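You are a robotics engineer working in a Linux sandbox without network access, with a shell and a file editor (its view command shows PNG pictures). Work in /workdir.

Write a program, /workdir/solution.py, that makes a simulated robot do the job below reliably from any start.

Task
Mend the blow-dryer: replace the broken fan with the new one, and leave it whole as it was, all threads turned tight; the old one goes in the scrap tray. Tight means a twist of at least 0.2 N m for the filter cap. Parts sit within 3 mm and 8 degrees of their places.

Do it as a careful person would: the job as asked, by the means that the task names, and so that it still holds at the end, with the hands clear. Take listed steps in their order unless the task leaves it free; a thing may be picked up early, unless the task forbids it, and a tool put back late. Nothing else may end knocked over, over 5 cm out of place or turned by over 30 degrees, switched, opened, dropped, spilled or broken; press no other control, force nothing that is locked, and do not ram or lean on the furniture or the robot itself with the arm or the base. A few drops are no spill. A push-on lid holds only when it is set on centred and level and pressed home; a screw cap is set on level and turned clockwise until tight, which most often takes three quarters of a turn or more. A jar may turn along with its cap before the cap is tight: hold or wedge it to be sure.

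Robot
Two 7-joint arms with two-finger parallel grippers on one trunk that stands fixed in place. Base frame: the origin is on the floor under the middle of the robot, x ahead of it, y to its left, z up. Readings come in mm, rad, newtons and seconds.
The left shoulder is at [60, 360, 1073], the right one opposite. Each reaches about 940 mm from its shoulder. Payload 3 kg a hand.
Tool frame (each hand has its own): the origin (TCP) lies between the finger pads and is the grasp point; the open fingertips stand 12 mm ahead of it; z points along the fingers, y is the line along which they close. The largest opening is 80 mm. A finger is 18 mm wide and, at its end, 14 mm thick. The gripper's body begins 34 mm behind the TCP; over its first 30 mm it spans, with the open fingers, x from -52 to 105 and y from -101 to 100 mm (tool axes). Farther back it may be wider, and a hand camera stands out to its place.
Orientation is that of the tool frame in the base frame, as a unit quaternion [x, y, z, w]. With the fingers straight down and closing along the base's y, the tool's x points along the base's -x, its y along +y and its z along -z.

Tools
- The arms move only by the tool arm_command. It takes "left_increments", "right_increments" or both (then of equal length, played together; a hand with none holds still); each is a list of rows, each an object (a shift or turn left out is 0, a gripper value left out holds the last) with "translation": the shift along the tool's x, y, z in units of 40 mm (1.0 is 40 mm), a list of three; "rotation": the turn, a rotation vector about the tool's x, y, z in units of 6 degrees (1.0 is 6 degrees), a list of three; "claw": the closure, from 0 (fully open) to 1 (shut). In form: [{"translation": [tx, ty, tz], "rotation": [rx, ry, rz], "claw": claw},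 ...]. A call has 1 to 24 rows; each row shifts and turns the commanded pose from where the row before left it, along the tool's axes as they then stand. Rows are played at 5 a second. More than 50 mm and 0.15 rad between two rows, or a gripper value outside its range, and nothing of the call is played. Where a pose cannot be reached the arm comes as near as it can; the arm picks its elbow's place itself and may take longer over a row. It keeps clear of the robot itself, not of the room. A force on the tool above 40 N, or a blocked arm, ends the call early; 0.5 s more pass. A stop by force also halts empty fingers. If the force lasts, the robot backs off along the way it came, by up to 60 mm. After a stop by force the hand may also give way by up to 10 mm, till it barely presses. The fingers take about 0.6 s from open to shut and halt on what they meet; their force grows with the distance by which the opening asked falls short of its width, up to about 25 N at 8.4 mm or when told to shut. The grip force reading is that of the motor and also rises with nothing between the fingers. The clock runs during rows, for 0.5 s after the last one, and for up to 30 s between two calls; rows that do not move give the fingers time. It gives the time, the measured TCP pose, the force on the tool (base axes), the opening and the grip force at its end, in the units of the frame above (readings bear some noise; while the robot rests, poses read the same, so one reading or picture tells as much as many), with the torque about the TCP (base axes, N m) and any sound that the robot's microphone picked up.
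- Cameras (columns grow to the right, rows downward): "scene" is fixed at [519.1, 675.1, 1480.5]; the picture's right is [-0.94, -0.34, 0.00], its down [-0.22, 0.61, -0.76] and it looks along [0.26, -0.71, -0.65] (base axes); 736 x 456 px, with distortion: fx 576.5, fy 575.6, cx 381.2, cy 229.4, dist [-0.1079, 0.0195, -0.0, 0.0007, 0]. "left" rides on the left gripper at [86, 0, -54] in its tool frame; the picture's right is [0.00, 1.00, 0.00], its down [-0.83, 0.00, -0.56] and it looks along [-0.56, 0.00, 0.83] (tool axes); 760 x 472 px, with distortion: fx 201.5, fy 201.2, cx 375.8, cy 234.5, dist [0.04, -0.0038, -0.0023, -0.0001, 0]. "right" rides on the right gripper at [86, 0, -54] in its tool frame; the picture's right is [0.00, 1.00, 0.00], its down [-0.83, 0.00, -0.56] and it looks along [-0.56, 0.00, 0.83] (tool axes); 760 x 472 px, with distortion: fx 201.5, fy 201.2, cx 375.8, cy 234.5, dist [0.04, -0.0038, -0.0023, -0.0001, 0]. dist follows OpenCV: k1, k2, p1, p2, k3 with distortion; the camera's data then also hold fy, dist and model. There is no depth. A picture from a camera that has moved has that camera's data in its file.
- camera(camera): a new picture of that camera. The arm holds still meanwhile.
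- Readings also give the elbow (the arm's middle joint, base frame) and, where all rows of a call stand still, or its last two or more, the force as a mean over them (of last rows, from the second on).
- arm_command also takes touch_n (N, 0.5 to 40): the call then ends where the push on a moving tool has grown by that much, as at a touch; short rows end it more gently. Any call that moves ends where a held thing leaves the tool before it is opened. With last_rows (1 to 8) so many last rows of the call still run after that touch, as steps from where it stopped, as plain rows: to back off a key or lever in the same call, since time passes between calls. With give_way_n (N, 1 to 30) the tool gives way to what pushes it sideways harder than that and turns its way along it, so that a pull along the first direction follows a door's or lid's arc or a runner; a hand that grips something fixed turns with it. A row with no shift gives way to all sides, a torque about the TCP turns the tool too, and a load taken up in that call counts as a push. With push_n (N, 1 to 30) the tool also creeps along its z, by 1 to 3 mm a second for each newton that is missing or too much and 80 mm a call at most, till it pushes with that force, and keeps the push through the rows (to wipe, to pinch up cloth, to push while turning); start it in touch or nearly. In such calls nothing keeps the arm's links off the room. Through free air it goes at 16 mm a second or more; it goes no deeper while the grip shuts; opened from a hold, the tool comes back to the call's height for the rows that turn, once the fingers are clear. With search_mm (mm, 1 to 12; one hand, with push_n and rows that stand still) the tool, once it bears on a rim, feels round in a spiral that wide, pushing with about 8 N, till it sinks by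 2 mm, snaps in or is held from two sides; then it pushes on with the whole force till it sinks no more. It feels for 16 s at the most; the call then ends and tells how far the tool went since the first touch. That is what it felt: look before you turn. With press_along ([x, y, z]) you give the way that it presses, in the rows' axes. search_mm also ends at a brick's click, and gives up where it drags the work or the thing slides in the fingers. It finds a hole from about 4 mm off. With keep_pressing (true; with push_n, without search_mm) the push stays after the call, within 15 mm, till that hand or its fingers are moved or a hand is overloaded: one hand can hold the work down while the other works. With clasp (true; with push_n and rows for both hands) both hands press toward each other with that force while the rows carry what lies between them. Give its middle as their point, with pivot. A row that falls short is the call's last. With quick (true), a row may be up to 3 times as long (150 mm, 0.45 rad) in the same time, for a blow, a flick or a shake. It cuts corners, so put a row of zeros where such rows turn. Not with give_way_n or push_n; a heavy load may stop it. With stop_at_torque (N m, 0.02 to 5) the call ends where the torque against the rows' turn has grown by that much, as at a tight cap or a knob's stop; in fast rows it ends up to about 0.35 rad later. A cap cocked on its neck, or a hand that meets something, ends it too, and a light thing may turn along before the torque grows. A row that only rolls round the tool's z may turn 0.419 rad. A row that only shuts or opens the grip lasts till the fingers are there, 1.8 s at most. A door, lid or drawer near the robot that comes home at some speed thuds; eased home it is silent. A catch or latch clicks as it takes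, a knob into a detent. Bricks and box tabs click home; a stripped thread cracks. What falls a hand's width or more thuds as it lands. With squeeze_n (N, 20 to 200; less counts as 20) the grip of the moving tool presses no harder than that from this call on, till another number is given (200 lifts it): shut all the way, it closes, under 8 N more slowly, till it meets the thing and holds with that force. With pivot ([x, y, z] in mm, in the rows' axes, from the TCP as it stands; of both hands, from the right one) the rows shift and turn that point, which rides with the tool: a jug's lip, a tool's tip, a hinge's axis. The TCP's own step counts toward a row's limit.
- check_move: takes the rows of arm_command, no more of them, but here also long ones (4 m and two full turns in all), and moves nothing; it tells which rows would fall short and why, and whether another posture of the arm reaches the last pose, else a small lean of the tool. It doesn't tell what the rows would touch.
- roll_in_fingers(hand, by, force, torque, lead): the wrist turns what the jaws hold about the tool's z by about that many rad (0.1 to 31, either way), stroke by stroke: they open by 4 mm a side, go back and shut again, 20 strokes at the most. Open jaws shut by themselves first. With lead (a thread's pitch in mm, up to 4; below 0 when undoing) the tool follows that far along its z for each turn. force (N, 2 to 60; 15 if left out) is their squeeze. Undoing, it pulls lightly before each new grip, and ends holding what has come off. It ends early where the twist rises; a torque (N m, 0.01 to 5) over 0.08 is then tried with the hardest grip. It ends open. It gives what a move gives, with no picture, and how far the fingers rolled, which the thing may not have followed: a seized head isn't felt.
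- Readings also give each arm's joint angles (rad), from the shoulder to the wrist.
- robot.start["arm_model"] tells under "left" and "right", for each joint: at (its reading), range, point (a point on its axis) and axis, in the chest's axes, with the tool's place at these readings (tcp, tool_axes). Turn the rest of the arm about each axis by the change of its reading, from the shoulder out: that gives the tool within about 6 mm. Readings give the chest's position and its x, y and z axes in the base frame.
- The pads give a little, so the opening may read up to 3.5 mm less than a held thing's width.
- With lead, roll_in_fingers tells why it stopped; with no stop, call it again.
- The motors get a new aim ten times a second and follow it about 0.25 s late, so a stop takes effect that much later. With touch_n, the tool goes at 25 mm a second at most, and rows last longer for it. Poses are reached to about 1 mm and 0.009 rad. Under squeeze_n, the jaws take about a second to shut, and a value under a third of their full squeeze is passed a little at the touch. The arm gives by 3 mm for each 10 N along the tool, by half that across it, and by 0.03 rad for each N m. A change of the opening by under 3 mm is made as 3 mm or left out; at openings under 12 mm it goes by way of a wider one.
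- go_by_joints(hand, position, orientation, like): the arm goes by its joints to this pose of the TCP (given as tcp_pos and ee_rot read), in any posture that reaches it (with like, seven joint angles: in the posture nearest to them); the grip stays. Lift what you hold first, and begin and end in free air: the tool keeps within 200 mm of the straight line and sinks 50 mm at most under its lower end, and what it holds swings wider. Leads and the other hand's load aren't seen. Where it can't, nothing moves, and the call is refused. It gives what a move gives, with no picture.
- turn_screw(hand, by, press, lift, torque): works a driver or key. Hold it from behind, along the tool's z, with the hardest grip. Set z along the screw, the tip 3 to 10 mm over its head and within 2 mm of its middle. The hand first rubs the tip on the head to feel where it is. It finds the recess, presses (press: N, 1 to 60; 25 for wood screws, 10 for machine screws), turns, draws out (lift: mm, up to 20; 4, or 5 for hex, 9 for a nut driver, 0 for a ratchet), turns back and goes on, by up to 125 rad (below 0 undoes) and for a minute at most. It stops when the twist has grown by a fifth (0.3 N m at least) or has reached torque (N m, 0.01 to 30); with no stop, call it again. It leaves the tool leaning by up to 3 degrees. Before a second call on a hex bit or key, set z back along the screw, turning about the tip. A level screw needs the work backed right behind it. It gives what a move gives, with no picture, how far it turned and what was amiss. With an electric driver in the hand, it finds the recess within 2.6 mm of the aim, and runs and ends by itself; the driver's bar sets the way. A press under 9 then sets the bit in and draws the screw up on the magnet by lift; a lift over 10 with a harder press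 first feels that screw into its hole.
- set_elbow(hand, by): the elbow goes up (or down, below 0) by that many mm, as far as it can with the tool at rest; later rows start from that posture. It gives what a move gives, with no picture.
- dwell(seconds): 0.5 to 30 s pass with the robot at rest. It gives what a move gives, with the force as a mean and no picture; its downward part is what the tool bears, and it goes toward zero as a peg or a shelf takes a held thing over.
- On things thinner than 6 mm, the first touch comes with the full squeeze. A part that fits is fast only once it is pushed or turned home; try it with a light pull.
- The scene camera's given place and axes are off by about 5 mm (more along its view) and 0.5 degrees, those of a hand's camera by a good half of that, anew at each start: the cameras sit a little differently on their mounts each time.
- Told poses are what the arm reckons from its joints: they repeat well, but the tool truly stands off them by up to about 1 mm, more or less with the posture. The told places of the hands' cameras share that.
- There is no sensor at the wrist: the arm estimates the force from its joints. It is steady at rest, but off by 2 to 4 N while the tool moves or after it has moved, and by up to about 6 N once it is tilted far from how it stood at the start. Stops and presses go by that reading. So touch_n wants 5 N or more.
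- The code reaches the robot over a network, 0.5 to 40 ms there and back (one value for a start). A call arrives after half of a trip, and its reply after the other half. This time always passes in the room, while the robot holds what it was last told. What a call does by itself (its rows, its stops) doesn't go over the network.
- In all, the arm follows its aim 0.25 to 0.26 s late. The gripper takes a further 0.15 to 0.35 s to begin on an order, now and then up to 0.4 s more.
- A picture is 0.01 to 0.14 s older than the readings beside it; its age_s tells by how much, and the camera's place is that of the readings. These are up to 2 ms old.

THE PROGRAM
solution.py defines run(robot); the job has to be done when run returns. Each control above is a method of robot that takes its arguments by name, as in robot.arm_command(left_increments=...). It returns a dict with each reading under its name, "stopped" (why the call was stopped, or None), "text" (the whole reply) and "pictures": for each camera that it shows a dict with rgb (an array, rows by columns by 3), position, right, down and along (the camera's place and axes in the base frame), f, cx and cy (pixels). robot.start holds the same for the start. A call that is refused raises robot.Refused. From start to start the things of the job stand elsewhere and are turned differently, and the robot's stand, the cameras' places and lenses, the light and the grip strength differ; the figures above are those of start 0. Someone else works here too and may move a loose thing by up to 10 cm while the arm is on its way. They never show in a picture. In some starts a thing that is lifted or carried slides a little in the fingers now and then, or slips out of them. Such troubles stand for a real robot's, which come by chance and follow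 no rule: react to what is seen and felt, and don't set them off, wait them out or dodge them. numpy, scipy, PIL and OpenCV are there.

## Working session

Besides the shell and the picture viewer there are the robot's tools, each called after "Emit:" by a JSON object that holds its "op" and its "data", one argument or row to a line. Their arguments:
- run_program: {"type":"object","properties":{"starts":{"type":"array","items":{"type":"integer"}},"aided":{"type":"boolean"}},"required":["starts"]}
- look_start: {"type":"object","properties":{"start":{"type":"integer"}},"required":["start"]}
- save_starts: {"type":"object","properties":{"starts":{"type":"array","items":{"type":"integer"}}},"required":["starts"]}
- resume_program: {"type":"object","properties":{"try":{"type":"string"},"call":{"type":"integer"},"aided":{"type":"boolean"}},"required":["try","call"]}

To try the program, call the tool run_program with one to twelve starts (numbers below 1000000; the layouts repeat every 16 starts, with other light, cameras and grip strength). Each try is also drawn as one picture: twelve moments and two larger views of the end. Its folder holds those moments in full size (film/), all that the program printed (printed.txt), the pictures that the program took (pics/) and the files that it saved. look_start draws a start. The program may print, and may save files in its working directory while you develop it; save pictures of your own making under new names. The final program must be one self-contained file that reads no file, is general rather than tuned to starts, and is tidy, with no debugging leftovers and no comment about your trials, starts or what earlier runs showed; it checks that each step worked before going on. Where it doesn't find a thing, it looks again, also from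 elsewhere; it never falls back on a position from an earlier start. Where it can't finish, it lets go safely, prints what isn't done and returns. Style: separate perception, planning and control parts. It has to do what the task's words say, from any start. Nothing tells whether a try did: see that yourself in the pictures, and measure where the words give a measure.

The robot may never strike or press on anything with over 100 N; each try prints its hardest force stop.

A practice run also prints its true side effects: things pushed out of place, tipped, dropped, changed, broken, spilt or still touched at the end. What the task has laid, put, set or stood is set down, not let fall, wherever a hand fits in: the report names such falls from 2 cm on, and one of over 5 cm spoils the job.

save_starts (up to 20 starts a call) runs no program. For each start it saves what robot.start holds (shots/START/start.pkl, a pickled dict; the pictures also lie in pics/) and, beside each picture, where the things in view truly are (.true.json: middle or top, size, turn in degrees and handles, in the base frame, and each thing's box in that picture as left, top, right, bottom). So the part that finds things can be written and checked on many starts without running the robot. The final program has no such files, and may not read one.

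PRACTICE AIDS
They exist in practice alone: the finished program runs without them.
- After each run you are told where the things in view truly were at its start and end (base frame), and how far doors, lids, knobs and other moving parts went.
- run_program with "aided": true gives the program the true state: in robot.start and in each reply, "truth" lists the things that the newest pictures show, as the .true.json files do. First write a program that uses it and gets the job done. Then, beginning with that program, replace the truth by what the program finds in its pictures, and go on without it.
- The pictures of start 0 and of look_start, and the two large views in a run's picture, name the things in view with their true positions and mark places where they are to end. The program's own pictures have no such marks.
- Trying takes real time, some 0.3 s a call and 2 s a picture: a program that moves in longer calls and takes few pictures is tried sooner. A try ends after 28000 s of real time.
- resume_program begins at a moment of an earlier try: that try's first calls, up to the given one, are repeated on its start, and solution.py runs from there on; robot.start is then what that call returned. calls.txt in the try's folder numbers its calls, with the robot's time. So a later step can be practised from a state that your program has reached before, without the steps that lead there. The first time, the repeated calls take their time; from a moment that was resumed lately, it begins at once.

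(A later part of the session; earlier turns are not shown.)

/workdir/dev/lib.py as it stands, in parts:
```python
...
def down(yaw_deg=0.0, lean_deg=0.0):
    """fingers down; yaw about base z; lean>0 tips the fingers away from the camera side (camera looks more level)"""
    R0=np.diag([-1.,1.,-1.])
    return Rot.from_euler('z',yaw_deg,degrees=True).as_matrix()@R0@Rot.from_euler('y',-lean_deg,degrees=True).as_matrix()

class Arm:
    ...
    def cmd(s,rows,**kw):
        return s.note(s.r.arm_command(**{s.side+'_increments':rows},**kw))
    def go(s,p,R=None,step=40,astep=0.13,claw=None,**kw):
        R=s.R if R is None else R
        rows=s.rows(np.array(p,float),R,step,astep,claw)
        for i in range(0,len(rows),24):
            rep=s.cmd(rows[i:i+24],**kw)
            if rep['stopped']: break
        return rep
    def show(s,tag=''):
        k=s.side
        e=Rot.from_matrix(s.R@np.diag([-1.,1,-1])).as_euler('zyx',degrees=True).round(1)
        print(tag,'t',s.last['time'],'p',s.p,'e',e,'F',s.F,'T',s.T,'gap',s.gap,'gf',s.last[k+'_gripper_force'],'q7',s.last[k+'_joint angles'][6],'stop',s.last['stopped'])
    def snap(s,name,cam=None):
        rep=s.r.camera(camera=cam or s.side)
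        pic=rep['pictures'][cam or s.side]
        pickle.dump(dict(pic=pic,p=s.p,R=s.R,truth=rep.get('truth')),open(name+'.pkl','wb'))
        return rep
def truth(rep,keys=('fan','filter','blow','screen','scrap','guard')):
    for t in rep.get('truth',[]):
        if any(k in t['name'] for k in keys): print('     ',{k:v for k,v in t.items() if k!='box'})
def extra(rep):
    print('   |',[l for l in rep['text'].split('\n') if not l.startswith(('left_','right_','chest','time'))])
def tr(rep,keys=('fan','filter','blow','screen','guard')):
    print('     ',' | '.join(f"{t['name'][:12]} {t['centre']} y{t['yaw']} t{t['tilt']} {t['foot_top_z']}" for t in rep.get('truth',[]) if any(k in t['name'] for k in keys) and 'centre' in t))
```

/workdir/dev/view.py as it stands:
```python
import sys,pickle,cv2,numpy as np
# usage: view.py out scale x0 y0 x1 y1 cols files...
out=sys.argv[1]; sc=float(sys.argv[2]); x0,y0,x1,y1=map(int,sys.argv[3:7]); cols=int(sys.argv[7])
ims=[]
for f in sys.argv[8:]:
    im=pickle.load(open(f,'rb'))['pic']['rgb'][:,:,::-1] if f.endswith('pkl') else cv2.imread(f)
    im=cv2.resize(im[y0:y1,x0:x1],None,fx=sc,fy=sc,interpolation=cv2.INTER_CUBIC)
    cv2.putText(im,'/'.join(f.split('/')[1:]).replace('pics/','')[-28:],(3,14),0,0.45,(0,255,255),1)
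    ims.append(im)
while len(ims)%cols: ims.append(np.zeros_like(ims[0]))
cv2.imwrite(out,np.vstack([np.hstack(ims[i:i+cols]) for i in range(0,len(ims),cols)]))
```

Emit:
{"op": "run_program", "data": {
  "starts": [0],
  "aided": true
}}

```text
start 0: the program ran to its end; ended at 75 s after 8 calls; force stops 0; side effects: sd cover is still touched; picture: runs/006_start0/film.png
truly, at the start (base frame, mm): new fan middle [661.0, 149.0, 752.0], turned -91.0 degrees; filter cap middle [778.0, 112.0, 884.0], turned -25.0 degrees; scrap tray top [808.0, -18.0, 744.0], turned -90.0 degrees; cord inlet middle [646.0, 355.0, 750.0], turned -90.0 degrees; little pot middle [663.0, -156.0, 753.0], turned -90.0 degrees; capacitor middle [638.0, 435.0, 750.0], turned -90.0 degrees; little pot middle [663.0, -236.0, 753.0], turned -90.0 degrees; little funnel middle [753.0, -116.0, 762.0], turned -90.0 degrees; square lotion bottle middle [758.0, -183.0, 779.0], turned -82.0 degrees; switch block middle [646.0, 506.0, 750.0], turned -90.0 degrees
truly, at the end (base frame, mm): new fan middle [661.0, 149.0, 752.0], turned -91.0 degrees; filter cap middle [779.0, 112.0, 899.0], turned 61.0 degrees; scrap tray top [808.0, -18.0, 744.0], turned -90.0 degrees; blow-dryer body middle [800.0, 158.0, 813.0], turned -25.0 degrees; scrap tray middle [808.0, -18.0, 753.0], turned -90.0 degrees; dryer repair leaflet middle [985.0, 125.0, 873.0], turned -91.0 degrees; little funnel middle [753.0, -116.0, 762.0], turned -90.0 degrees; square shampoo bottle middle [838.0, -116.0, 779.0], turned -82.0 degrees; cord inlet middle [646.0, 355.0, 750.0], turned -90.0 degrees; square lotion bottle middle [758.0, -183.0, 779.0], turned -82.0 degrees; top shell middle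 [780.0, 398.0, 763.0], turned -90.0 degrees; square spray bottle middle [838.0, -183.0, 779.0], turned -82.0 degrees; little pot middle [663.0, -156.0, 753.0], turned -90.0 degrees; capacitor middle [638.0, 435.0, 750.0], turned -90.0 degrees; little pot middle [663.0, -236.0, 753.0], turned -90.0 degrees; cold shot button middle [716.0, 506.0, 750.0], turned -90.0 degrees
 t 2.8 p [778.4 112.9 960. ] e [-0.1  0.1  0.1] F [-0.7  0.   1.1] T [-0.14 -0.16 -0.03] gap 80.0 gf 0.0 q7 0.38 stop None
 t 4.0 p [777.3 110.7 894.7] e [-0.1 -0.   0.1] F [-1.7  0.8  2.5] T [-0.37 -0.06  0.09] gap 80.0 gf 0.1 q7 0.387 stop None
      new fan [661.0, 149.0, 752.0] y-91.0 t0 [740.0, 764.0] | filter cap [778.0, 112.0, 884.0] y-25.0 t0 [858.0, 910.0] | blow-dryer b [800.0, 158.0, 813.0] y-25.0 t0 [740.0, 886.0]
roll t 65.8 p [777.7 112.1 901.1] e [-32.8  -0.6   0.1] F [-0.6 -0.3  0. ] T [-0.07 -0.13 -0.16] gap 73.5 gf 0.1 q7 -0.176 stop None
   | ['fingers rolled: -12.008', 'strokes: 6']
      new fan [661.0, 149.0, 752.0] y-91.0 t0 [740.0, 764.0] | filter cap [778.0, 112.0, 890.0] y-59.0 t0 [864.0, 916.0] | blow-dryer b [799.0, 158.0, 813.0] y-25.0 t0 [740.0, 886.0]
roll t 73.8 p [778.  112.4 906.7] e [87.2 -0.4  0.2] F [ 0.6 -1.3 -0.9] T [0.07 0.12 0.  ] gap 58.5 gf 25.1 q7 1.778 stop it has come off its thread and is still held
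   | ['fingers rolled: -2.094', 'strokes: 2', 'stopped: it has come off its thread and is still held']
      new fan [661.0, 149.0, 752.0] y-91.0 t0 [740.0, 764.0] | filter cap [778.0, 113.0, 896.0] y61.0 t1 [869.0, 922.0] | blow-dryer b [800.0, 158.0, 813.0] y-25.0 t0 [740.0, 886.0]
      new fan [661.0, 149.0, 752.0] y-91.0 t0 [740.0, 764.0] | filter cap [778.0, 113.0, 896.0] y61.0 t1 [869.0, 922.0] | blow-dryer b [800.0, 158.0, 813.0] y-25.0 t0 [740.0, 886.0]
 t 74.5 p [778.2 111.5 909.8] e [87.2 -0.4  0.2] F [ 0.4 -1.1 -0.2] T [-0.1   0.21  0.08] gap 58.5 gf 25.3 q7 1.78 stop None
      new fan [661.0, 149.0, 752.0] y-91.0 t0 [740.0, 764.0] | filter cap [779.0, 112.0, 899.0] y61.0 t1 [872.0, 925.0] | blow-dryer b [800.0, 158.0, 813.0] y-25.0 t0 [740.0, 886.0]
```

```bash
cd /workdir; d=$(ls -d runs/* | tail -1); cat $d/printed.txt | sed 's/new fan[^|]*|//'; python3 dev/view.py dev/v.png 1 0 0 760 472 2 $d/a.pkl $d/c.pkl
```

```text
 t 2.8 p [778.4 112.9 960. ] e [-0.1  0.1  0.1] F [-0.7  0.   1.1] T [-0.14 -0.16 -0.03] gap 80.0 gf 0.0 q7 0.38 stop None
 t 4.0 p [777.3 110.7 894.7] e [-0.1 -0.   0.1] F [-1.7  0.8  2.5] T [-0.37 -0.06  0.09] gap 80.0 gf 0.1 q7 0.387 stop None
       filter cap [778.0, 112.0, 884.0] y-25.0 t0 [858.0, 910.0] | blow-dryer b [800.0, 158.0, 813.0] y-25.0 t0 [740.0, 886.0]
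roll t 65.8 p [777.7 112.1 901.1] e [-32.8  -0.6   0.1] F [-0.6 -0.3  0. ] T [-0.07 -0.13 -0.16] gap 73.5 gf 0.1 q7 -0.176 stop None
   | ['fingers rolled: -12.008', 'strokes: 6']
       filter cap [778.0, 112.0, 890.0] y-59.0 t0 [864.0, 916.0] | blow-dryer b [799.0, 158.0, 813.0] y-25.0 t0 [740.0, 886.0]
roll t 73.8 p [778.  112.4 906.7] e [87.2 -0.4  0.2] F [ 0.6 -1.3 -0.9] T [0.07 0.12 0.  ] gap 58.5 gf 25.1 q7 1.778 stop it has come off its thread and is still held
   | ['fingers rolled: -2.094', 'strokes: 2', 'stopped: it has come off its thread and is still held']
       filter cap [778.0, 113.0, 896.0] y61.0 t1 [869.0, 922.0] | blow-dryer b [800.0, 158.0, 813.0] y-25.0 t0 [740.0, 886.0]
       filter cap [778.0, 113.0, 896.0] y61.0 t1 [869.0, 922.0] | blow-dryer b [800.0, 158.0, 813.0] y-25.0 t0 [740.0, 886.0]
 t 74.5 p [778.2 111.5 909.8] e [87.2 -0.4  0.2] F [ 0.4 -1.1 -0.2] T [-0.1   0.21  0.08] gap 58.5 gf 25.3 q7 1.78 stop None
       filter cap [779.0, 112.0, 899.0] y61.0 t1 [872.0, 925.0] | blow-dryer b [800.0, 158.0, 813.0] y-25.0 t0 [740.0, 886.0]
```

```bash
cd /workdir; cat runs/006_start0/calls.txt; cat > dev/x3.py <<'E'
def run(robot):
    L=Arm(robot,'left')
    c=np.array([778,112.])
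    L.go([*c,980],step=15); L.show(); tr(L.snap('held'))
    L.go([660,50,980],down(0)); L.show(); tr(L.snap('held2'))
    L.go([660,50,790],down(0)); L.show()
    rep=L.go([660,50,765],down(0),step=3,touch_n=5); L.show(); extra(rep); tr(L.snap('set'))
    L.cmd([{'claw':0}]); L.show()
    L.go([660,50,980],down(0)); tr(L.snap('a'))
    L.go([*c,960],down(0)); truth(L.snap('b'))
    L.go([*c,925],down(0)); tr(L.snap('c'))
    L.go([c[0]+40,c[1],960],down(0,10)); tr(L.snap('d'))
E
cat dev/lib.py dev/x3.py > solution.py
```

```text
1 2.8 s arm_command
2 4.0 s arm_command
3 4.0 s camera
4 65.8 s roll_in_fingers
5 73.8 s roll_in_fingers
6 73.8 s camera
7 74.5 s arm_command
8 74.5 s camera
```

Emit:
{"op": "resume_program", "data": {
  "try": "006_start0",
  "call": 8,
  "aided": true
}}

```text
start 0: the program ran to its end; ended at 89 s after 16 calls; force stops 0; side effects: none; picture: runs/007_start0/film.png
truly, at the start (base frame, mm): new fan middle [661.0, 149.0, 752.0], turned -91.0 degrees; filter cap middle [778.0, 112.0, 884.0], turned -25.0 degrees; scrap tray top [808.0, -18.0, 744.0], turned -90.0 degrees; cord inlet middle [646.0, 355.0, 750.0], turned -90.0 degrees; little pot middle [663.0, -156.0, 753.0], turned -90.0 degrees; capacitor middle [638.0, 435.0, 750.0], turned -90.0 degrees; little pot middle [663.0, -236.0, 753.0], turned -90.0 degrees; little funnel middle [753.0, -116.0, 762.0], turned -90.0 degrees; square lotion bottle middle [758.0, -183.0, 779.0], turned -82.0 degrees; switch block middle [646.0, 506.0, 750.0], turned -90.0 degrees
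truly, at the end (base frame, mm): lint basket middle [779.0, 112.0, 883.0], turned -25.0 degrees; new fan middle [661.0, 149.0, 752.0], turned -91.0 degrees; filter cap middle [660.0, 50.0, 766.0], turned -26.0 degrees; scrap tray top [808.0, -18.0, 744.0], turned -90.0 degrees; blow-dryer body middle [800.0, 158.0, 813.0], turned -25.0 degrees; dryer repair leaflet middle [985.0, 125.0, 873.0], turned -91.0 degrees; scrap tray middle [808.0, -18.0, 753.0], turned -90.0 degrees; square shampoo bottle middle [838.0, -116.0, 779.0], turned -82.0 degrees; little funnel middle [753.0, -116.0, 762.0], turned -90.0 degrees; square spray bottle middle [838.0, -183.0, 779.0], turned -82.0 degrees; top shell middle [780.0, 398.0, 763.0], turned -90.0 degrees; square lotion bottle middle [758.0, -183.0, 779.0], turned -82.0 degrees; cord inlet middle [646.0, 355.0, 750.0], turned -90.0 degrees; little pot middle [663.0, -156.0, 753.0], turned -90.0 degrees; little pot middle [663.0, -236.0, 753.0], turned -90.0 degrees; capacitor middle [638.0, 435.0, 750.0], turned -90.0 degrees
 y-25.0 t0 [740.0, 886.0]
 t 79.6 p [660.5  49.8 981.2] e [-0.  -0.1 -0.2] F [-0.2  0.6 -0.1] T [ 0.02  0.17 -0.11] gap 58.5 gf 25.2 q7 0.578 stop None
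      new fan [661.0, 149.0, 752.0] y-91.0 t0 [740.0, 764.0] | filter cap [661.0, 50.0, 970.0] y-26.0 t1 [943.0, 996.0] | blow-dryer b [800.0, 158.0, 813.0] y-25.0 t0 [740.0, 886.0]
 t 81.3 p [659.5  50.8 789.4] e [0.1 0.  0.3] F [0.  0.5 0.9] T [-0.17  0.    0.  ] gap 58.5 gf 24.9 q7 0.635 stop None
 t 83.2 p [659.6  49.5 777.4] e [0.1 0.  0.3] F [-1.  -0.7  2.1] T [-0.04 -0.14 -0.18] gap 58.5 gf 24.5 q7 0.637 stop stopped in row 7 (left hand): the force on the tool changed by as much as was asked; the commanded pose now lies on the row's line, as far along as the tool got
   | ["left joints allow a turn about the tool's z of: [4.712, -2.094]", "stopped in row 7 (left hand): the force on the tool changed by as much as was asked; the commanded pose now lies on the row's line, as far along as the tool got"]
      new fan [661.0, 149.0, 752.0] y-91.0 t0 [740.0, 764.0] | filter cap [660.0, 50.0, 766.0] y-26.0 t0 [740.0, 792.0] | blow-dryer b [800.0, 158.0, 813.0] y-25.0 t0 [740.0, 886.0]
 t 84.3 p [659.6  49.5 777.3] e [0.1 0.  0.3] F [-0.8 -0.6  1.7] T [-0.03 -0.15 -0.19] gap 79.5 gf 0.0 q7 0.637 stop None
      new fan [661.0, 149.0, 752.0] y-91.0 t0 [740.0, 764.0] | filter cap [660.0, 50.0, 766.0] y-26.0 t0 [740.0, 792.0] | blow-dryer b [800.0, 158.0, 813.0] y-25.0 t0 [740.0, 886.0]
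      {'name': 'new fan', 'centre': [661.0, 149.0, 752.0], 'size': [39.0, 39.0, 24.0], 'yaw': -91.0, 'tilt': 0, 'foot_top_z': [740.0, 764.0]}
      {'name': 'filter cap', 'centre': [660.0, 50.0, 766.0], 'size': [59.0, 59.0, 52.0], 'yaw': -26.0, 'tilt': 0, 'foot_top_z': [740.0, 792.0]}
      {'name': 'scrap tray', 'top': [808.0, -18.0, 744.0], 'size': [94.0, 94.0], 'yaw': -90.0}
      {'name': 'blow-dryer body', 'centre': [800.0, 158.0, 813.0], 'size': [68.0, 170.0, 146.0], 'yaw': -25.0, 'tilt': 0, 'foot_top_z': [740.0, 886.0]}
      {'name': 'scrap tray', 'centre': [808.0, -18.0, 753.0], 'size': [100.0, 100.0, 26.0], 'yaw': -90.0, 'tilt': 0, 'foot_top_z': [740.0, 766.0]}
      new fan [661.0, 149.0, 752.0] y-91.0 t0 [740.0, 764.0] | filter cap [660.0, 50.0, 766.0] y-26.0 t0 [740.0, 792.0] | blow-dryer b [800.0, 158.0, 813.0] y-25.0 t0 [740.0, 886.0]
      new fan [661.0, 149.0, 752.0] y-91.0 t0 [740.0, 764.0] | filter cap [660.0, 50.0, 766.0] y-26.0 t0 [740.0, 792.0] | blow-dryer b [800.0, 158.0, 813.0] y-25.0 t0 [740.0, 886.0]
```

```bash
cd /workdir; d=$(ls -d runs/* | tail -1); cat $d/printed.txt | sed 's/new fan[^|]*|//'; python3 dev/view.py dev/v.png 2 190 100 570 350 2 $d/{held,set,a,b,c,d}.pkl
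```

```text
 t 76.0 p [777.7 112.2 979.4] e [87.2 -0.4  0.2] F [-1.8 -0.7  0.6] T [ 0.12 -0.25 -0.1 ] gap 58.5 gf 25.0 q7 1.787 stop None
       filter cap [778.0, 113.0, 968.0] y61.0 t1 [942.0, 995.0] | blow-dryer b [800.0, 158.0, 813.0] y-25.0 t0 [740.0, 886.0]
 t 79.6 p [660.5  49.8 981.2] e [-0.  -0.1 -0.2] F [-0.2  0.6 -0.1] T [ 0.02  0.17 -0.11] gap 58.5 gf 25.2 q7 0.578 stop None
       filter cap [661.0, 50.0, 970.0] y-26.0 t1 [943.0, 996.0] | blow-dryer b [800.0, 158.0, 813.0] y-25.0 t0 [740.0, 886.0]
 t 81.3 p [659.5  50.8 789.4] e [0.1 0.  0.3] F [0.  0.5 0.9] T [-0.17  0.    0.  ] gap 58.5 gf 24.9 q7 0.635 stop None
 t 83.2 p [659.6  49.5 777.4] e [0.1 0.  0.3] F [-1.  -0.7  2.1] T [-0.04 -0.14 -0.18] gap 58.5 gf 24.5 q7 0.637 stop stopped in row 7 (left hand): the force on the tool changed by as much as was asked; the commanded pose now lies on the row's line, as far along as the tool got
   | ["left joints allow a turn about the tool's z of: [4.712, -2.094]", "stopped in row 7 (left hand): the force on the tool changed by as much as was asked; the commanded pose now lies on the row's line, as far along as the tool got"]
       filter cap [660.0, 50.0, 766.0] y-26.0 t0 [740.0, 792.0] | blow-dryer b [800.0, 158.0, 813.0] y-25.0 t0 [740.0, 886.0]
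 t 84.3 p [659.6  49.5 777.3] e [0.1 0.  0.3] F [-0.8 -0.6  1.7] T [-0.03 -0.15 -0.19] gap 79.5 gf 0.0 q7 0.637 stop None
       filter cap [660.0, 50.0, 766.0] y-26.0 t0 [740.0, 792.0] | blow-dryer b [800.0, 158.0, 813.0] y-25.0 t0 [740.0, 886.0]
      {'name': 'new fan', 'centre': [661.0, 149.0, 752.0], 'size': [39.0, 39.0, 24.0], 'yaw': -91.0, 'tilt': 0, 'foot_top_z': [740.0, 764.0]}
      {'name': 'filter cap', 'centre': [660.0, 50.0, 766.0], 'size': [59.0, 59.0, 52.0], 'yaw': -26.0, 'tilt': 0, 'foot_top_z': [740.0, 792.0]}
      {'name': 'scrap tray', 'top': [808.0, -18.0, 744.0], 'size': [94.0, 94.0], 'yaw': -90.0}
      {'name': 'blow-dryer body', 'centre': [800.0, 158.0, 813.0], 'size': [68.0, 170.0, 146.0], 'yaw': -25.0, 'tilt': 0, 'foot_top_z': [740.0, 886.0]}
      {'name': 'scrap tray', 'centre': [808.0, -18.0, 753.0], 'size': [100.0, 100.0, 26.0], 'yaw': -90.0, 'tilt': 0, 'foot_top_z': [740.0, 766.0]}
       filter cap [660.0, 50.0, 766.0] y-26.0 t0 [740.0, 792.0] | blow-dryer b [800.0, 158.0, 813.0] y-25.0 t0 [740.0, 886.0]
       filter cap [660.0, 50.0, 766.0] y-26.0 t0 [740.0, 792.0] | blow-dryer b [800.0, 158.0, 813.0] y-25.0 t0 [740.0, 886.0]
```

View /workdir/dev/v.png

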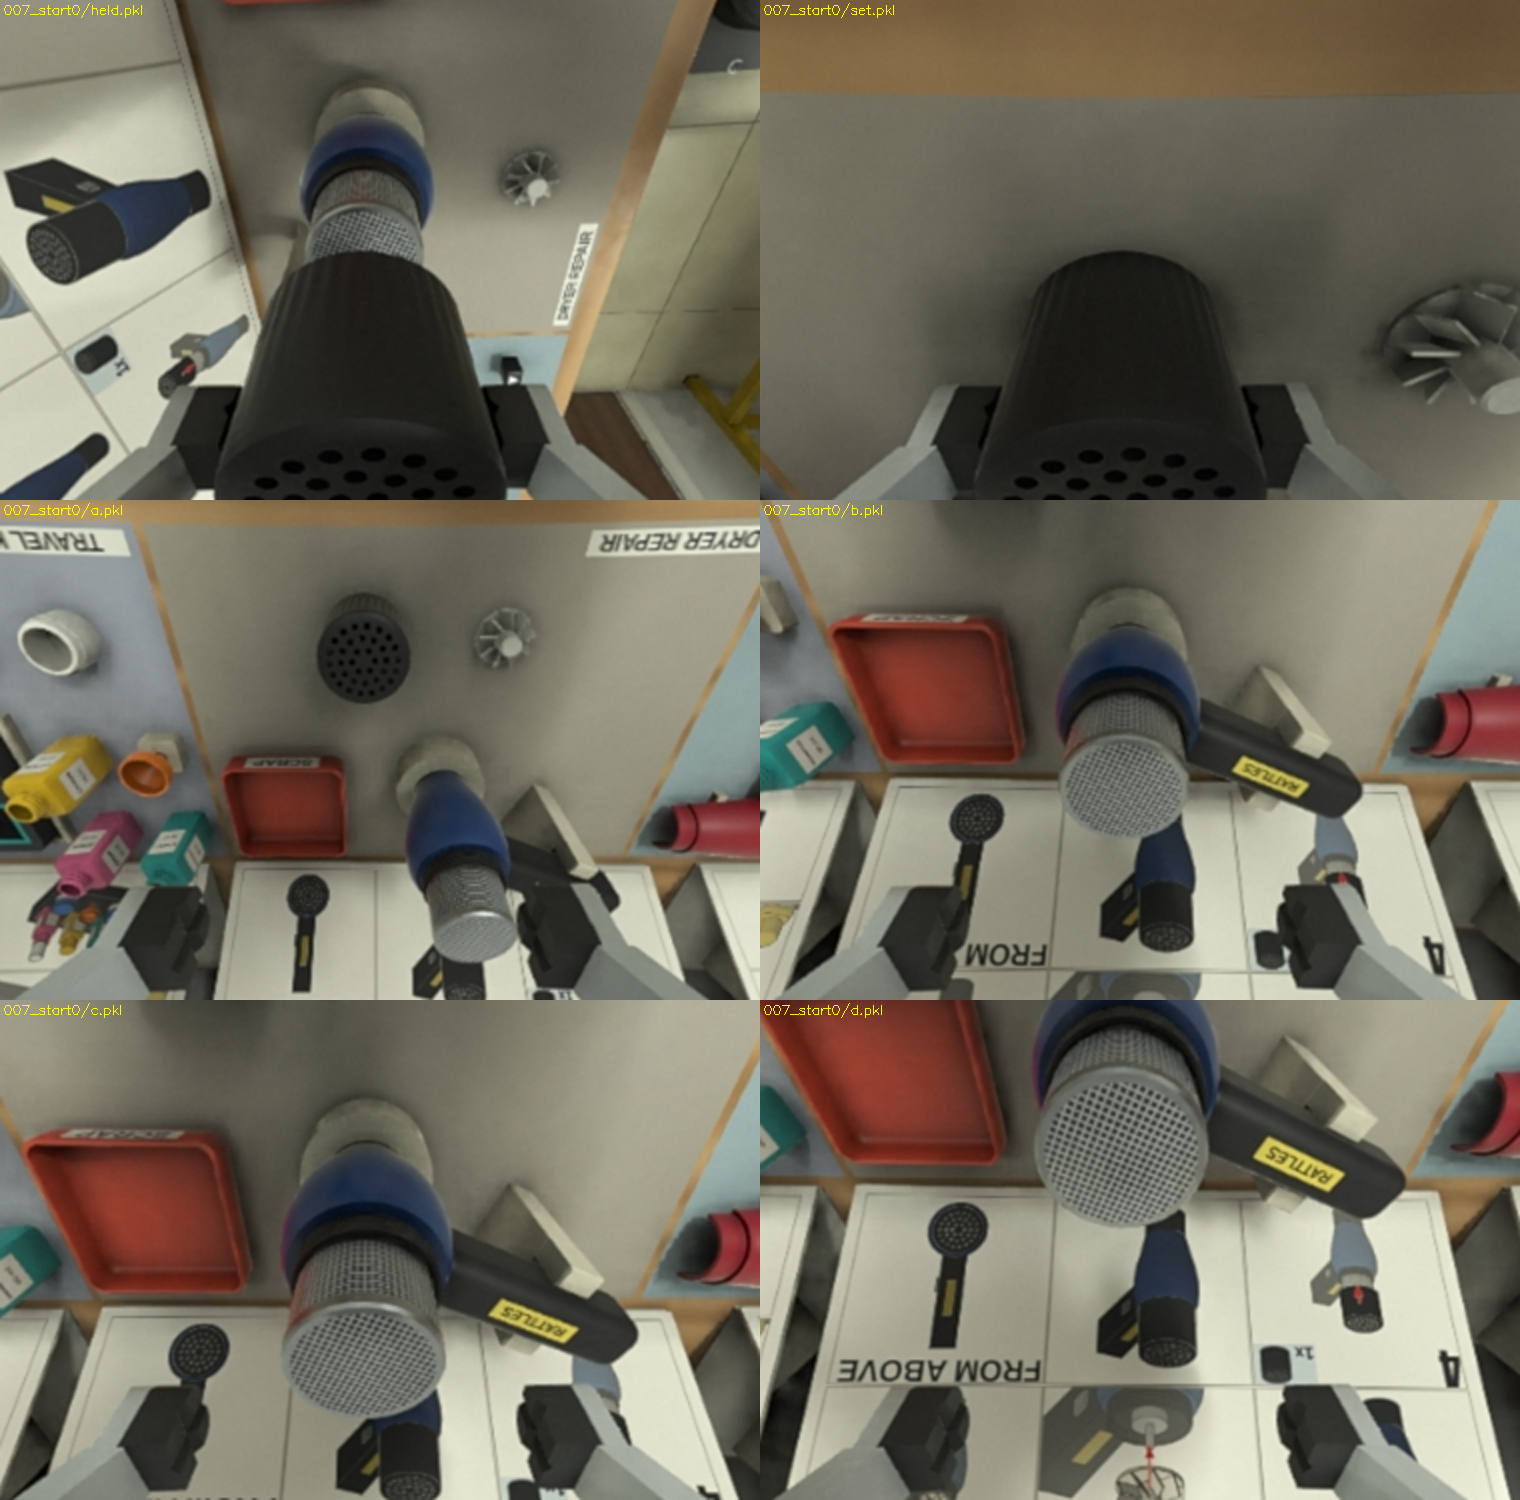

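```bash
cd /workdir; sed -i "s/'screen'/'lint'/g" dev/lib.py; tail -3 runs/007_start0/calls.txt; python3 -c "
import pickle
print([t for t in pickle.load(open('runs/007_start0/c.pkl','rb'))['truth'] if 'lint' in t['name']])"; cat > dev/x3.py <<'E'
def run(robot):
    L=Arm(robot,'left')
    c=np.array([778.5,112.])
    L.go([*c,930],down(0)); L.go([*c,892],down(0),step=15); L.show()
    L.cmd([{'claw':1}]); L.show(); tr(L.snap('g'))
    for z in (895,898,904,915):
        tr(L.go([*c,z],down(0),step=3)); L.show()
    L.go([*c,970],step=15); L.show(); tr(L.snap('held'))
    L.go([660,220,970],down(0)); L.show(); tr(L.snap('held2'))
    L.go([660,220,790],down(0)); L.show()
    rep=L.go([660,220,760],down(0),step=3,touch_n=5); L.show(); extra(rep); tr(L.snap('set'))
    L.cmd([{'claw':0}]); L.show()
    L.go([660,220,980],down(0)); tr(L.snap('a'))
    L.go([*c,950],down(0)); truth(L.snap('b'))
    L.go([*c,915],down(0)); tr(L.snap('c'))
    L.go([c[0]+40,c[1],930],down(0,10)); tr(L.snap('d'))
E
cat dev/lib.py dev/x3.py > solution.py
```

```text
22 88.3 s camera
23 89.2 s arm_command
24 89.2 s camera
[{'name': 'lint basket', 'centre': [779.0, 112.0, 883.0], 'size': [46.0, 46.0, 38.0], 'yaw': -25.0, 'tilt': 0, 'foot_top_z': [864.0, 903.0]}]
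```

Emit:
{"op": "resume_program", "data": {
  "try": "007_start0",
  "call": 22,
  "aided": true
}}

```text
start 0: the program ran to its end; ended at 109 s after 24 calls; force stops 0; side effects: none; picture: runs/008_start0/film.png
truly, at the start (base frame, mm): new fan middle [661.0, 149.0, 752.0], turned -91.0 degrees; filter cap middle [778.0, 112.0, 884.0], turned -25.0 degrees; scrap tray top [808.0, -18.0, 744.0], turned -90.0 degrees; cord inlet middle [646.0, 355.0, 750.0], turned -90.0 degrees; little pot middle [663.0, -156.0, 753.0], turned -90.0 degrees; capacitor middle [638.0, 435.0, 750.0], turned -90.0 degrees; little pot middle [663.0, -236.0, 753.0], turned -90.0 degrees; little funnel middle [753.0, -116.0, 762.0], turned -90.0 degrees; square lotion bottle middle [758.0, -183.0, 779.0], turned -82.0 degrees; switch block middle [646.0, 506.0, 750.0], turned -90.0 degrees
truly, at the end (base frame, mm): lint basket middle [661.0, 219.0, 759.0], turned -24.0 degrees; new fan middle [661.0, 149.0, 752.0], turned -91.0 degrees; filter cap middle [660.0, 50.0, 766.0], turned -26.0 degrees; broken fan middle [779.0, 112.0, 883.0], turned -25.0 degrees; scrap tray top [808.0, -18.0, 744.0], turned -90.0 degrees; blow-dryer body middle [800.0, 158.0, 813.0], turned -25.0 degrees; dryer repair leaflet middle [985.0, 125.0, 873.0], turned -91.0 degrees; scrap tray middle [808.0, -18.0, 753.0], turned -90.0 degrees; square shampoo bottle middle [838.0, -116.0, 779.0], turned -82.0 degrees; little funnel middle [753.0, -116.0, 762.0], turned -90.0 degrees; square spray bottle middle [838.0, -183.0, 779.0], turned -82.0 degrees; top shell middle [780.0, 398.0, 763.0], turned -90.0 degrees; square lotion bottle middle [758.0, -183.0, 779.0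], turned -82.0 degrees; cord inlet middle [646.0, 355.0, 750.0], turned -90.0 degrees; little pot middle [663.0, -156.0, 753.0], turned -90.0 degrees; little pot middle [663.0, -236.0, 753.0], turned -90.0 degrees
 the commanded pose now lies on the row's line, as far along as the tool got
   | ["left joints allow a turn about the tool's z of: [4.538, -2.443]", "stopped in row 11 (left hand): the force on the tool changed by as much as was asked; the commanded pose now lies on the row's line, as far along as the tool got"]
      lint basket [661.0, 219.0, 759.0] y-24.0 t0 [740.0, 779.0] | new fan [661.0, 149.0, 752.0] y-91.0 t0 [740.0, 764.0] | filter cap [660.0, 50.0, 766.0] y-26.0 t0 [740.0, 792.0] | blow-dryer b [800.0, 158.0, 813.0] y-25.0 t0 [740.0, 886.0]
 t 104.4 p [660.6 219.1 767.6] e [ 0.5 -0.1  0.1] F [ 0.2 -0.8  0.8] T [0.02 0.17 0.13] gap 80.0 gf 0.1 q7 0.377 stop None
      lint basket [661.0, 219.0, 759.0] y-24.0 t0 [740.0, 778.0] | new fan [661.0, 149.0, 752.0] y-91.0 t0 [740.0, 764.0] | filter cap [660.0, 50.0, 766.0] y-26.0 t0 [740.0, 792.0] | broken fan [779.0, 112.0, 883.0] y-25.0 t0 [871.0, 895.0] | blow-dryer b [800.0, 158.0, 813.0] y-25.0 t0 [740.0, 886.0]
      {'name': 'lint basket', 'centre': [661.0, 219.0, 759.0], 'size': [46.0, 46.0, 38.0], 'yaw': -24.0, 'tilt': 0, 'foot_top_z': [740.0, 778.0]}
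      {'name': 'new fan', 'centre': [661.0, 149.0, 752.0], 'size': [39.0, 39.0, 24.0], 'yaw': -91.0, 'tilt': 0, 'foot_top_z': [740.0, 764.0]}
      {'name': 'filter cap', 'centre': [660.0, 50.0, 766.0], 'size': [59.0, 59.0, 52.0], 'yaw': -26.0, 'tilt': 0, 'foot_top_z': [740.0, 792.0]}
      {'name': 'broken fan', 'centre': [779.0, 112.0, 883.0], 'size': [39.0, 39.0, 24.0], 'yaw': -25.0, 'tilt': 0, 'foot_top_z': [871.0, 895.0]}
      {'name': 'scrap tray', 'top': [808.0, -18.0, 744.0], 'size': [94.0, 94.0], 'yaw': -90.0}
      {'name': 'blow-dryer body', 'centre': [800.0, 158.0, 813.0], 'size': [68.0, 170.0, 146.0], 'yaw': -25.0, 'tilt': 0, 'foot_top_z': [740.0, 886.0]}
      {'name': 'scrap tray', 'centre': [808.0, -18.0, 753.0], 'size': [100.0, 100.0, 26.0], 'yaw': -90.0, 'tilt': 0, 'foot_top_z': [740.0, 766.0]}
      lint basket [661.0, 219.0, 759.0] y-24.0 t0 [740.0, 778.0] | new fan [661.0, 149.0, 752.0] y-91.0 t0 [740.0, 764.0] | filter cap [660.0, 50.0, 766.0] y-26.0 t0 [740.0, 792.0] | broken fan [779.0, 112.0, 883.0] y-25.0 t0 [871.0, 895.0] | blow-dryer b [800.0, 158.0, 813.0] y-25.0 t0 [740.0, 886.0]
      new fan [661.0, 149.0, 752.0] y-91.0 t0 [740.0, 764.0] | filter cap [660.0, 50.0, 766.0] y-26.0 t0 [740.0, 792.0] | broken fan [779.0, 112.0, 883.0] y-25.0 t0 [871.0, 895.0] | blow-dryer b [800.0, 158.0, 813.0] y-25.0 t0 [740.0, 886.0]
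```

```bash
cd /workdir; d=$(ls -d runs/* | tail -1); cat $d/printed.txt | sed 's/new fan[^|]*|//; s/filter cap[^|]*|//'; python3 dev/view.py dev/v.png 2 190 100 570 350 2 $d/{held,set,a,b,c,d}.pkl; tail -3 $d/calls.txt
```

```text
 t 90.1 p [778.3 112.  892. ] e [-0.1 -0.   0.1] F [ 0.7 -1.1  0.5] T [-0.06  0.21  0.05] gap 79.5 gf 0.0 q7 0.415 stop None
 t 91.9 p [778.3 112.2 891.8] e [0.  0.  0.1] F [ 0.6 -1.   0.4] T [-0.05  0.19  0.04] gap 45.4 gf 25.3 q7 0.415 stop None
      lint basket [779.0, 113.0, 883.0] y-25.0 t0 [864.0, 903.0] |   blow-dryer b [800.0, 158.0, 813.0] y-25.0 t0 [740.0, 886.0]
      lint basket [779.0, 113.0, 886.0] y-25.0 t0 [867.0, 906.0] |   blow-dryer b [800.0, 158.0, 813.0] y-25.0 t0 [740.0, 886.0]
 t 92.8 p [778.3 112.4 895. ] e [0.  0.  0.1] F [ 0.6 -0.8 -1.1] T [-0.02  0.23  0.02] gap 45.4 gf 24.7 q7 0.415 stop None
      lint basket [779.0, 112.0, 890.0] y-25.0 t0 [870.0, 909.0] |   blow-dryer b [800.0, 158.0, 813.0] y-25.0 t0 [740.0, 886.0]
 t 93.7 p [778.7 111.5 898. ] e [-0.  -0.2 -0.5] F [ 0.8 -0.6 -0.9] T [ 0.03  0.17 -0.21] gap 45.4 gf 25.2 q7 0.412 stop None
      lint basket [779.0, 113.0, 896.0] y-25.0 t1 [876.0, 915.0] |   blow-dryer b [800.0, 158.0, 813.0] y-25.0 t0 [740.0, 886.0]
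 t 94.8 p [778.4 112.6 904.3] e [ 0.   0.5 -0.1] F [ 0.2 -0.1  0.9] T [-0.11 -0.12  0.01] gap 45.4 gf 24.8 q7 0.41 stop None
      lint basket [779.0, 112.0, 907.0] y-25.0 t0 [888.0, 926.0] |   blow-dryer b [800.0, 158.0, 813.0] y-25.0 t0 [740.0, 886.0]
 t 96.1 p [778.5 111.8 915.3] e [0.  0.  0.1] F [ 0.2 -1.  -0.2] T [-0.01  0.04 -0.04] gap 45.4 gf 24.8 q7 0.412 stop None
 t 97.4 p [778.5 111.7 970.4] e [-0.1 -0.   0.1] F [ 1.  -0.2 -0.5] T [-0.02  0.08 -0.26] gap 45.4 gf 25.1 q7 0.405 stop None
      lint basket [779.0, 112.0, 962.0] y-25.0 t0 [943.0, 981.0] |   broken fan [779.0, 112.0, 883.0] y-25.0 t0 [871.0, 895.0] | blow-dryer b [800.0, 158.0, 813.0] y-25.0 t0 [740.0, 886.0]
 t 99.0 p [659.2 219.1 968.6] e [0.  0.  0.1] F [-0.8 -0.6  0.8] T [-0.03 -0.09 -0.07] gap 45.4 gf 24.9 q7 0.298 stop None
      lint basket [659.0, 220.0, 960.0] y-25.0 t0 [941.0, 980.0] |   broken fan [779.0, 112.0, 883.0] y-25.0 t0 [871.0, 895.0] | blow-dryer b [800.0, 158.0, 813.0] y-25.0 t0 [740.0, 886.0]
 t 100.5 p [661.1 220.6 791.2] e [-0.1 -0.1  0.1] F [-1.9 -0.6  0.8] T [-0.21 -0.06  0.02] gap 45.4 gf 25.0 q7 0.36 stop None
 t 103.1 p [660.7 219.1 767.7] e [ 0.5 -0.1  0.1] F [ 0.3 -0.8  0.9] T [0.02 0.18 0.12] gap 45.4 gf 24.8 q7 0.377 stop stopped in row 11 (left hand): the force on the tool changed by as much as was asked; the commanded pose now lies on the row's line, as far along as the tool got
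   | ["left joints allow a turn about the tool's z of: [4.538, -2.443]", "stopped in row 11 (left hand): the force on the tool changed by as much as was asked; the commanded pose now lies on the row's line, as far along as the tool got"]
      lint basket [661.0, 219.0, 759.0] y-24.0 t0 [740.0, 779.0] |   blow-dryer b [800.0, 158.0, 813.0] y-25.0 t0 [740.0, 886.0]
 t 104.4 p [660.6 219.1 767.6] e [ 0.5 -0.1  0.1] F [ 0.2 -0.8  0.8] T [0.02 0.17 0.13] gap 80.0 gf 0.1 q7 0.377 stop None
      lint basket [661.0, 219.0, 759.0] y-24.0 t0 [740.0, 778.0] |   broken fan [779.0, 112.0, 883.0] y-25.0 t0 [871.0, 895.0] | blow-dryer b [800.0, 158.0, 813.0] y-25.0 t0 [740.0, 886.0]
      {'name': 'lint basket', 'centre': [661.0, 219.0, 759.0], 'size': [46.0, 46.0, 38.0], 'yaw': -24.0, 'tilt': 0, 'foot_top_z': [740.0, 778.0]}
      {'name': 'new fan', 'centre': [661.0, 149.0, 752.0], 'size': [39.0, 39.0, 24.0], 'yaw': -91.0, 'tilt': 0, 'foot_top_z': [740.0, 764.0]}
      {'name': 'filter cap', 'centre': [660.0, 50.0, 766.0], 'size': [59.0, 59.0, 52.0], 'yaw': -26.0, 'tilt': 0, 'foot_top_z': [740.0, 792.0]}
      {'name': 'broken fan', 'centre': [779.0, 112.0, 883.0], 'size': [39.0, 39.0, 24.0], 'yaw': -25.0, 'tilt': 0, 'foot_top_z': [871.0, 895.0]}
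      {'name': 'scrap tray', 'top': [808.0, -18.0, 744.0], 'size': [94.0, 94.0], 'yaw': -90.0}
      {'name': 'blow-dryer body', 'centre': [800.0, 158.0, 813.0], 'size': [68.0, 170.0, 146.0], 'yaw': -25.0, 'tilt': 0, 'foot_top_z': [740.0, 886.0]}
      {'name': 'scrap tray', 'centre': [808.0, -18.0, 753.0], 'size': [100.0, 100.0, 26.0], 'yaw': -90.0, 'tilt': 0, 'foot_top_z': [740.0, 766.0]}
      lint basket [661.0, 219.0, 759.0] y-24.0 t0 [740.0, 778.0] |   broken fan [779.0, 112.0, 883.0] y-25.0 t0 [871.0, 895.0] | blow-dryer b [800.0, 158.0, 813.0] y-25.0 t0 [740.0, 886.0]
        broken fan [779.0, 112.0, 883.0] y-25.0 t0 [871.0, 895.0] | blow-dryer b [800.0, 158.0, 813.0] y-25.0 t0 [740.0, 886.0]
44 108.5 s camera
45 109.4 s arm_command
46 109.4 s camera
```

View /workdir/dev/v.png

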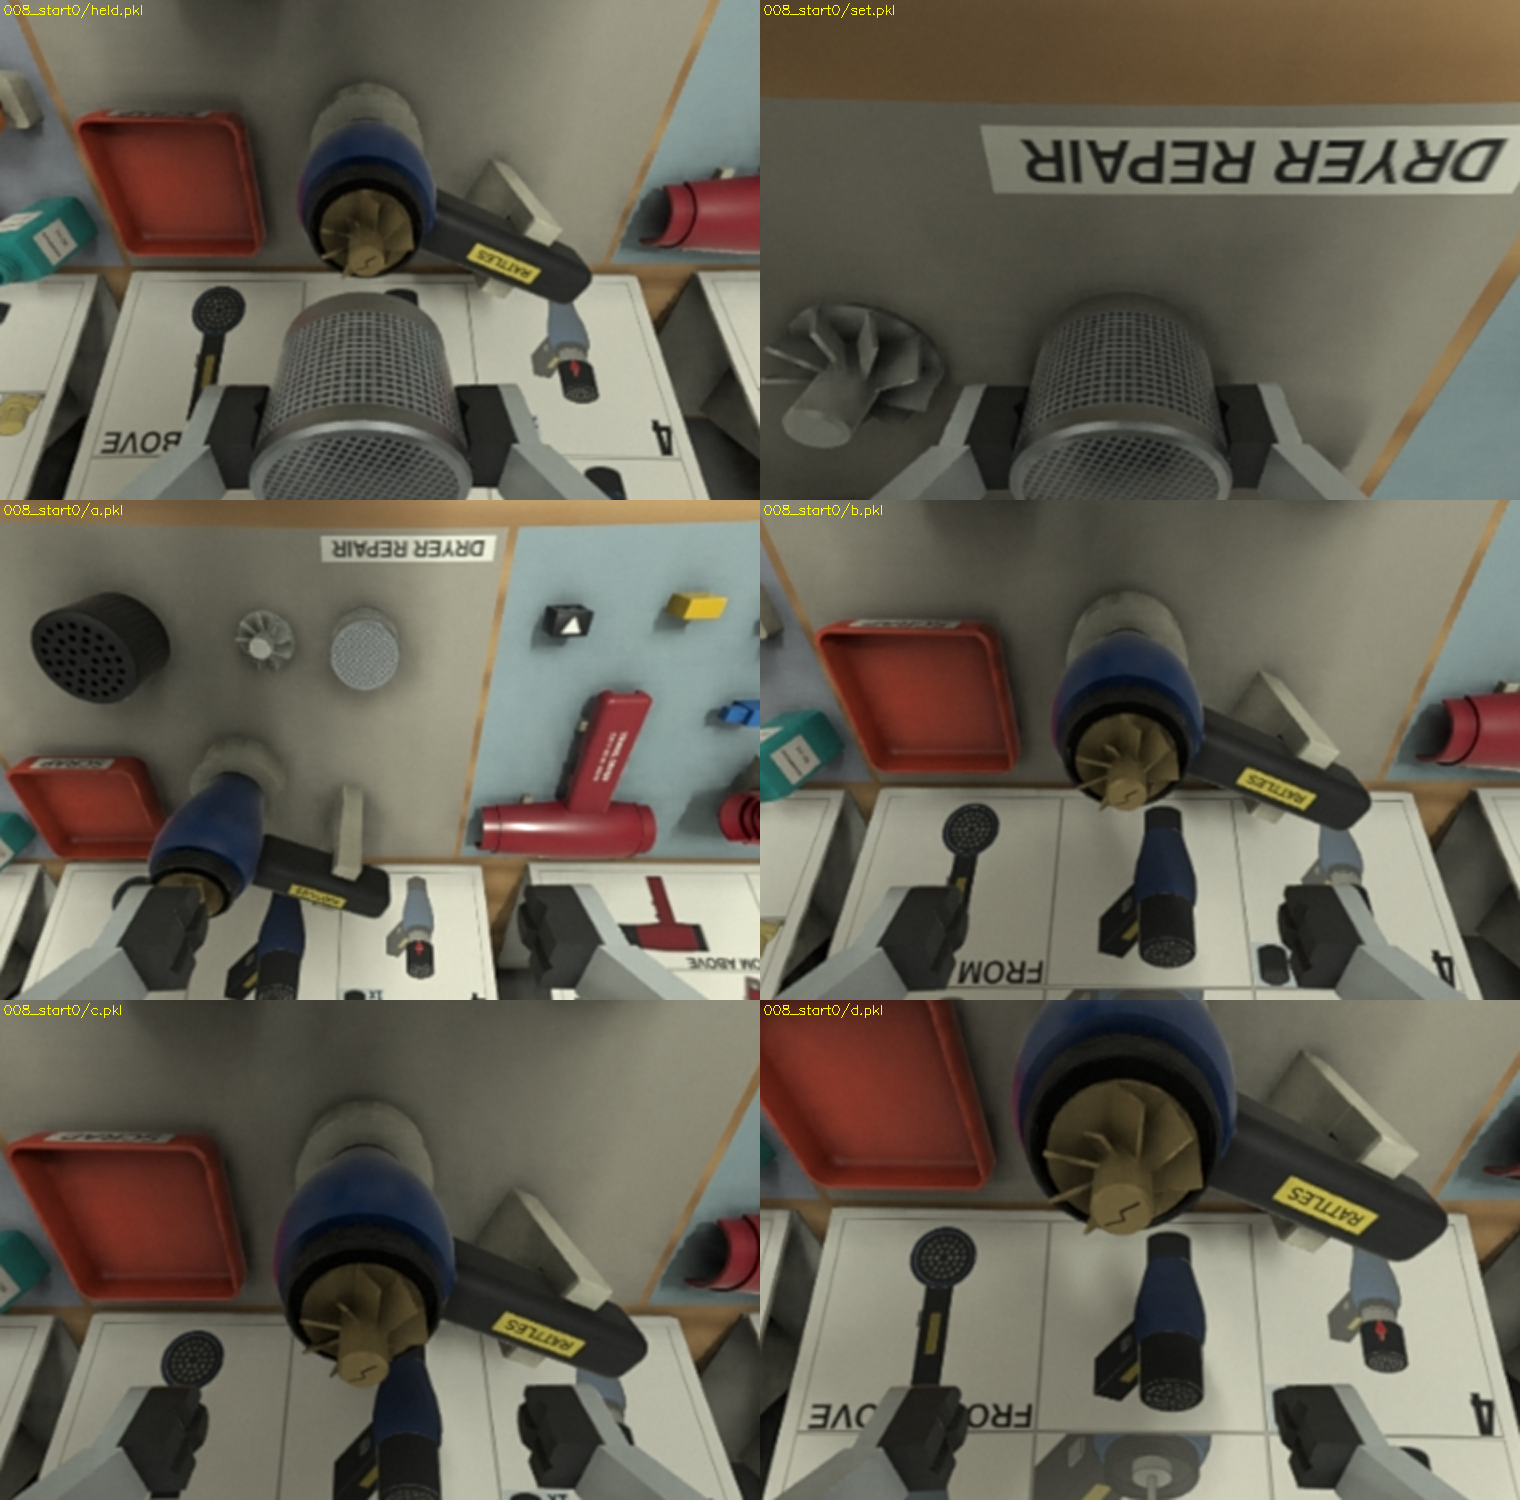

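```bash
cd /workdir; cat > dev/x3.py <<'E'
def run(robot):
    L=Arm(robot,'left')
    c=np.array([778.5,112.])
    L.go([*c,915],down(0)); L.go([*c,898],down(0),step=5); L.show()
    L.cmd([{'claw':1}]); L.show(); tr(L.snap('g'))
    for z in (900,902,904,908,915):
        rep=L.go([*c,z],down(0),step=3); tr(rep); L.show(); extra(rep)
    tr(L.snap('h'))
    if [t for t in rep['truth'] if 'blow' in t['name']][0]['centre'][2]>816: return
    L.go([*c,950],step=15); L.show(); tr(L.snap('held'))
    L.go([c[0]+40,c[1],930],down(0,10)); tr(L.snap('d'))
E
cat dev/lib.py dev/x3.py > solution.py
```

```text
(no output)
```

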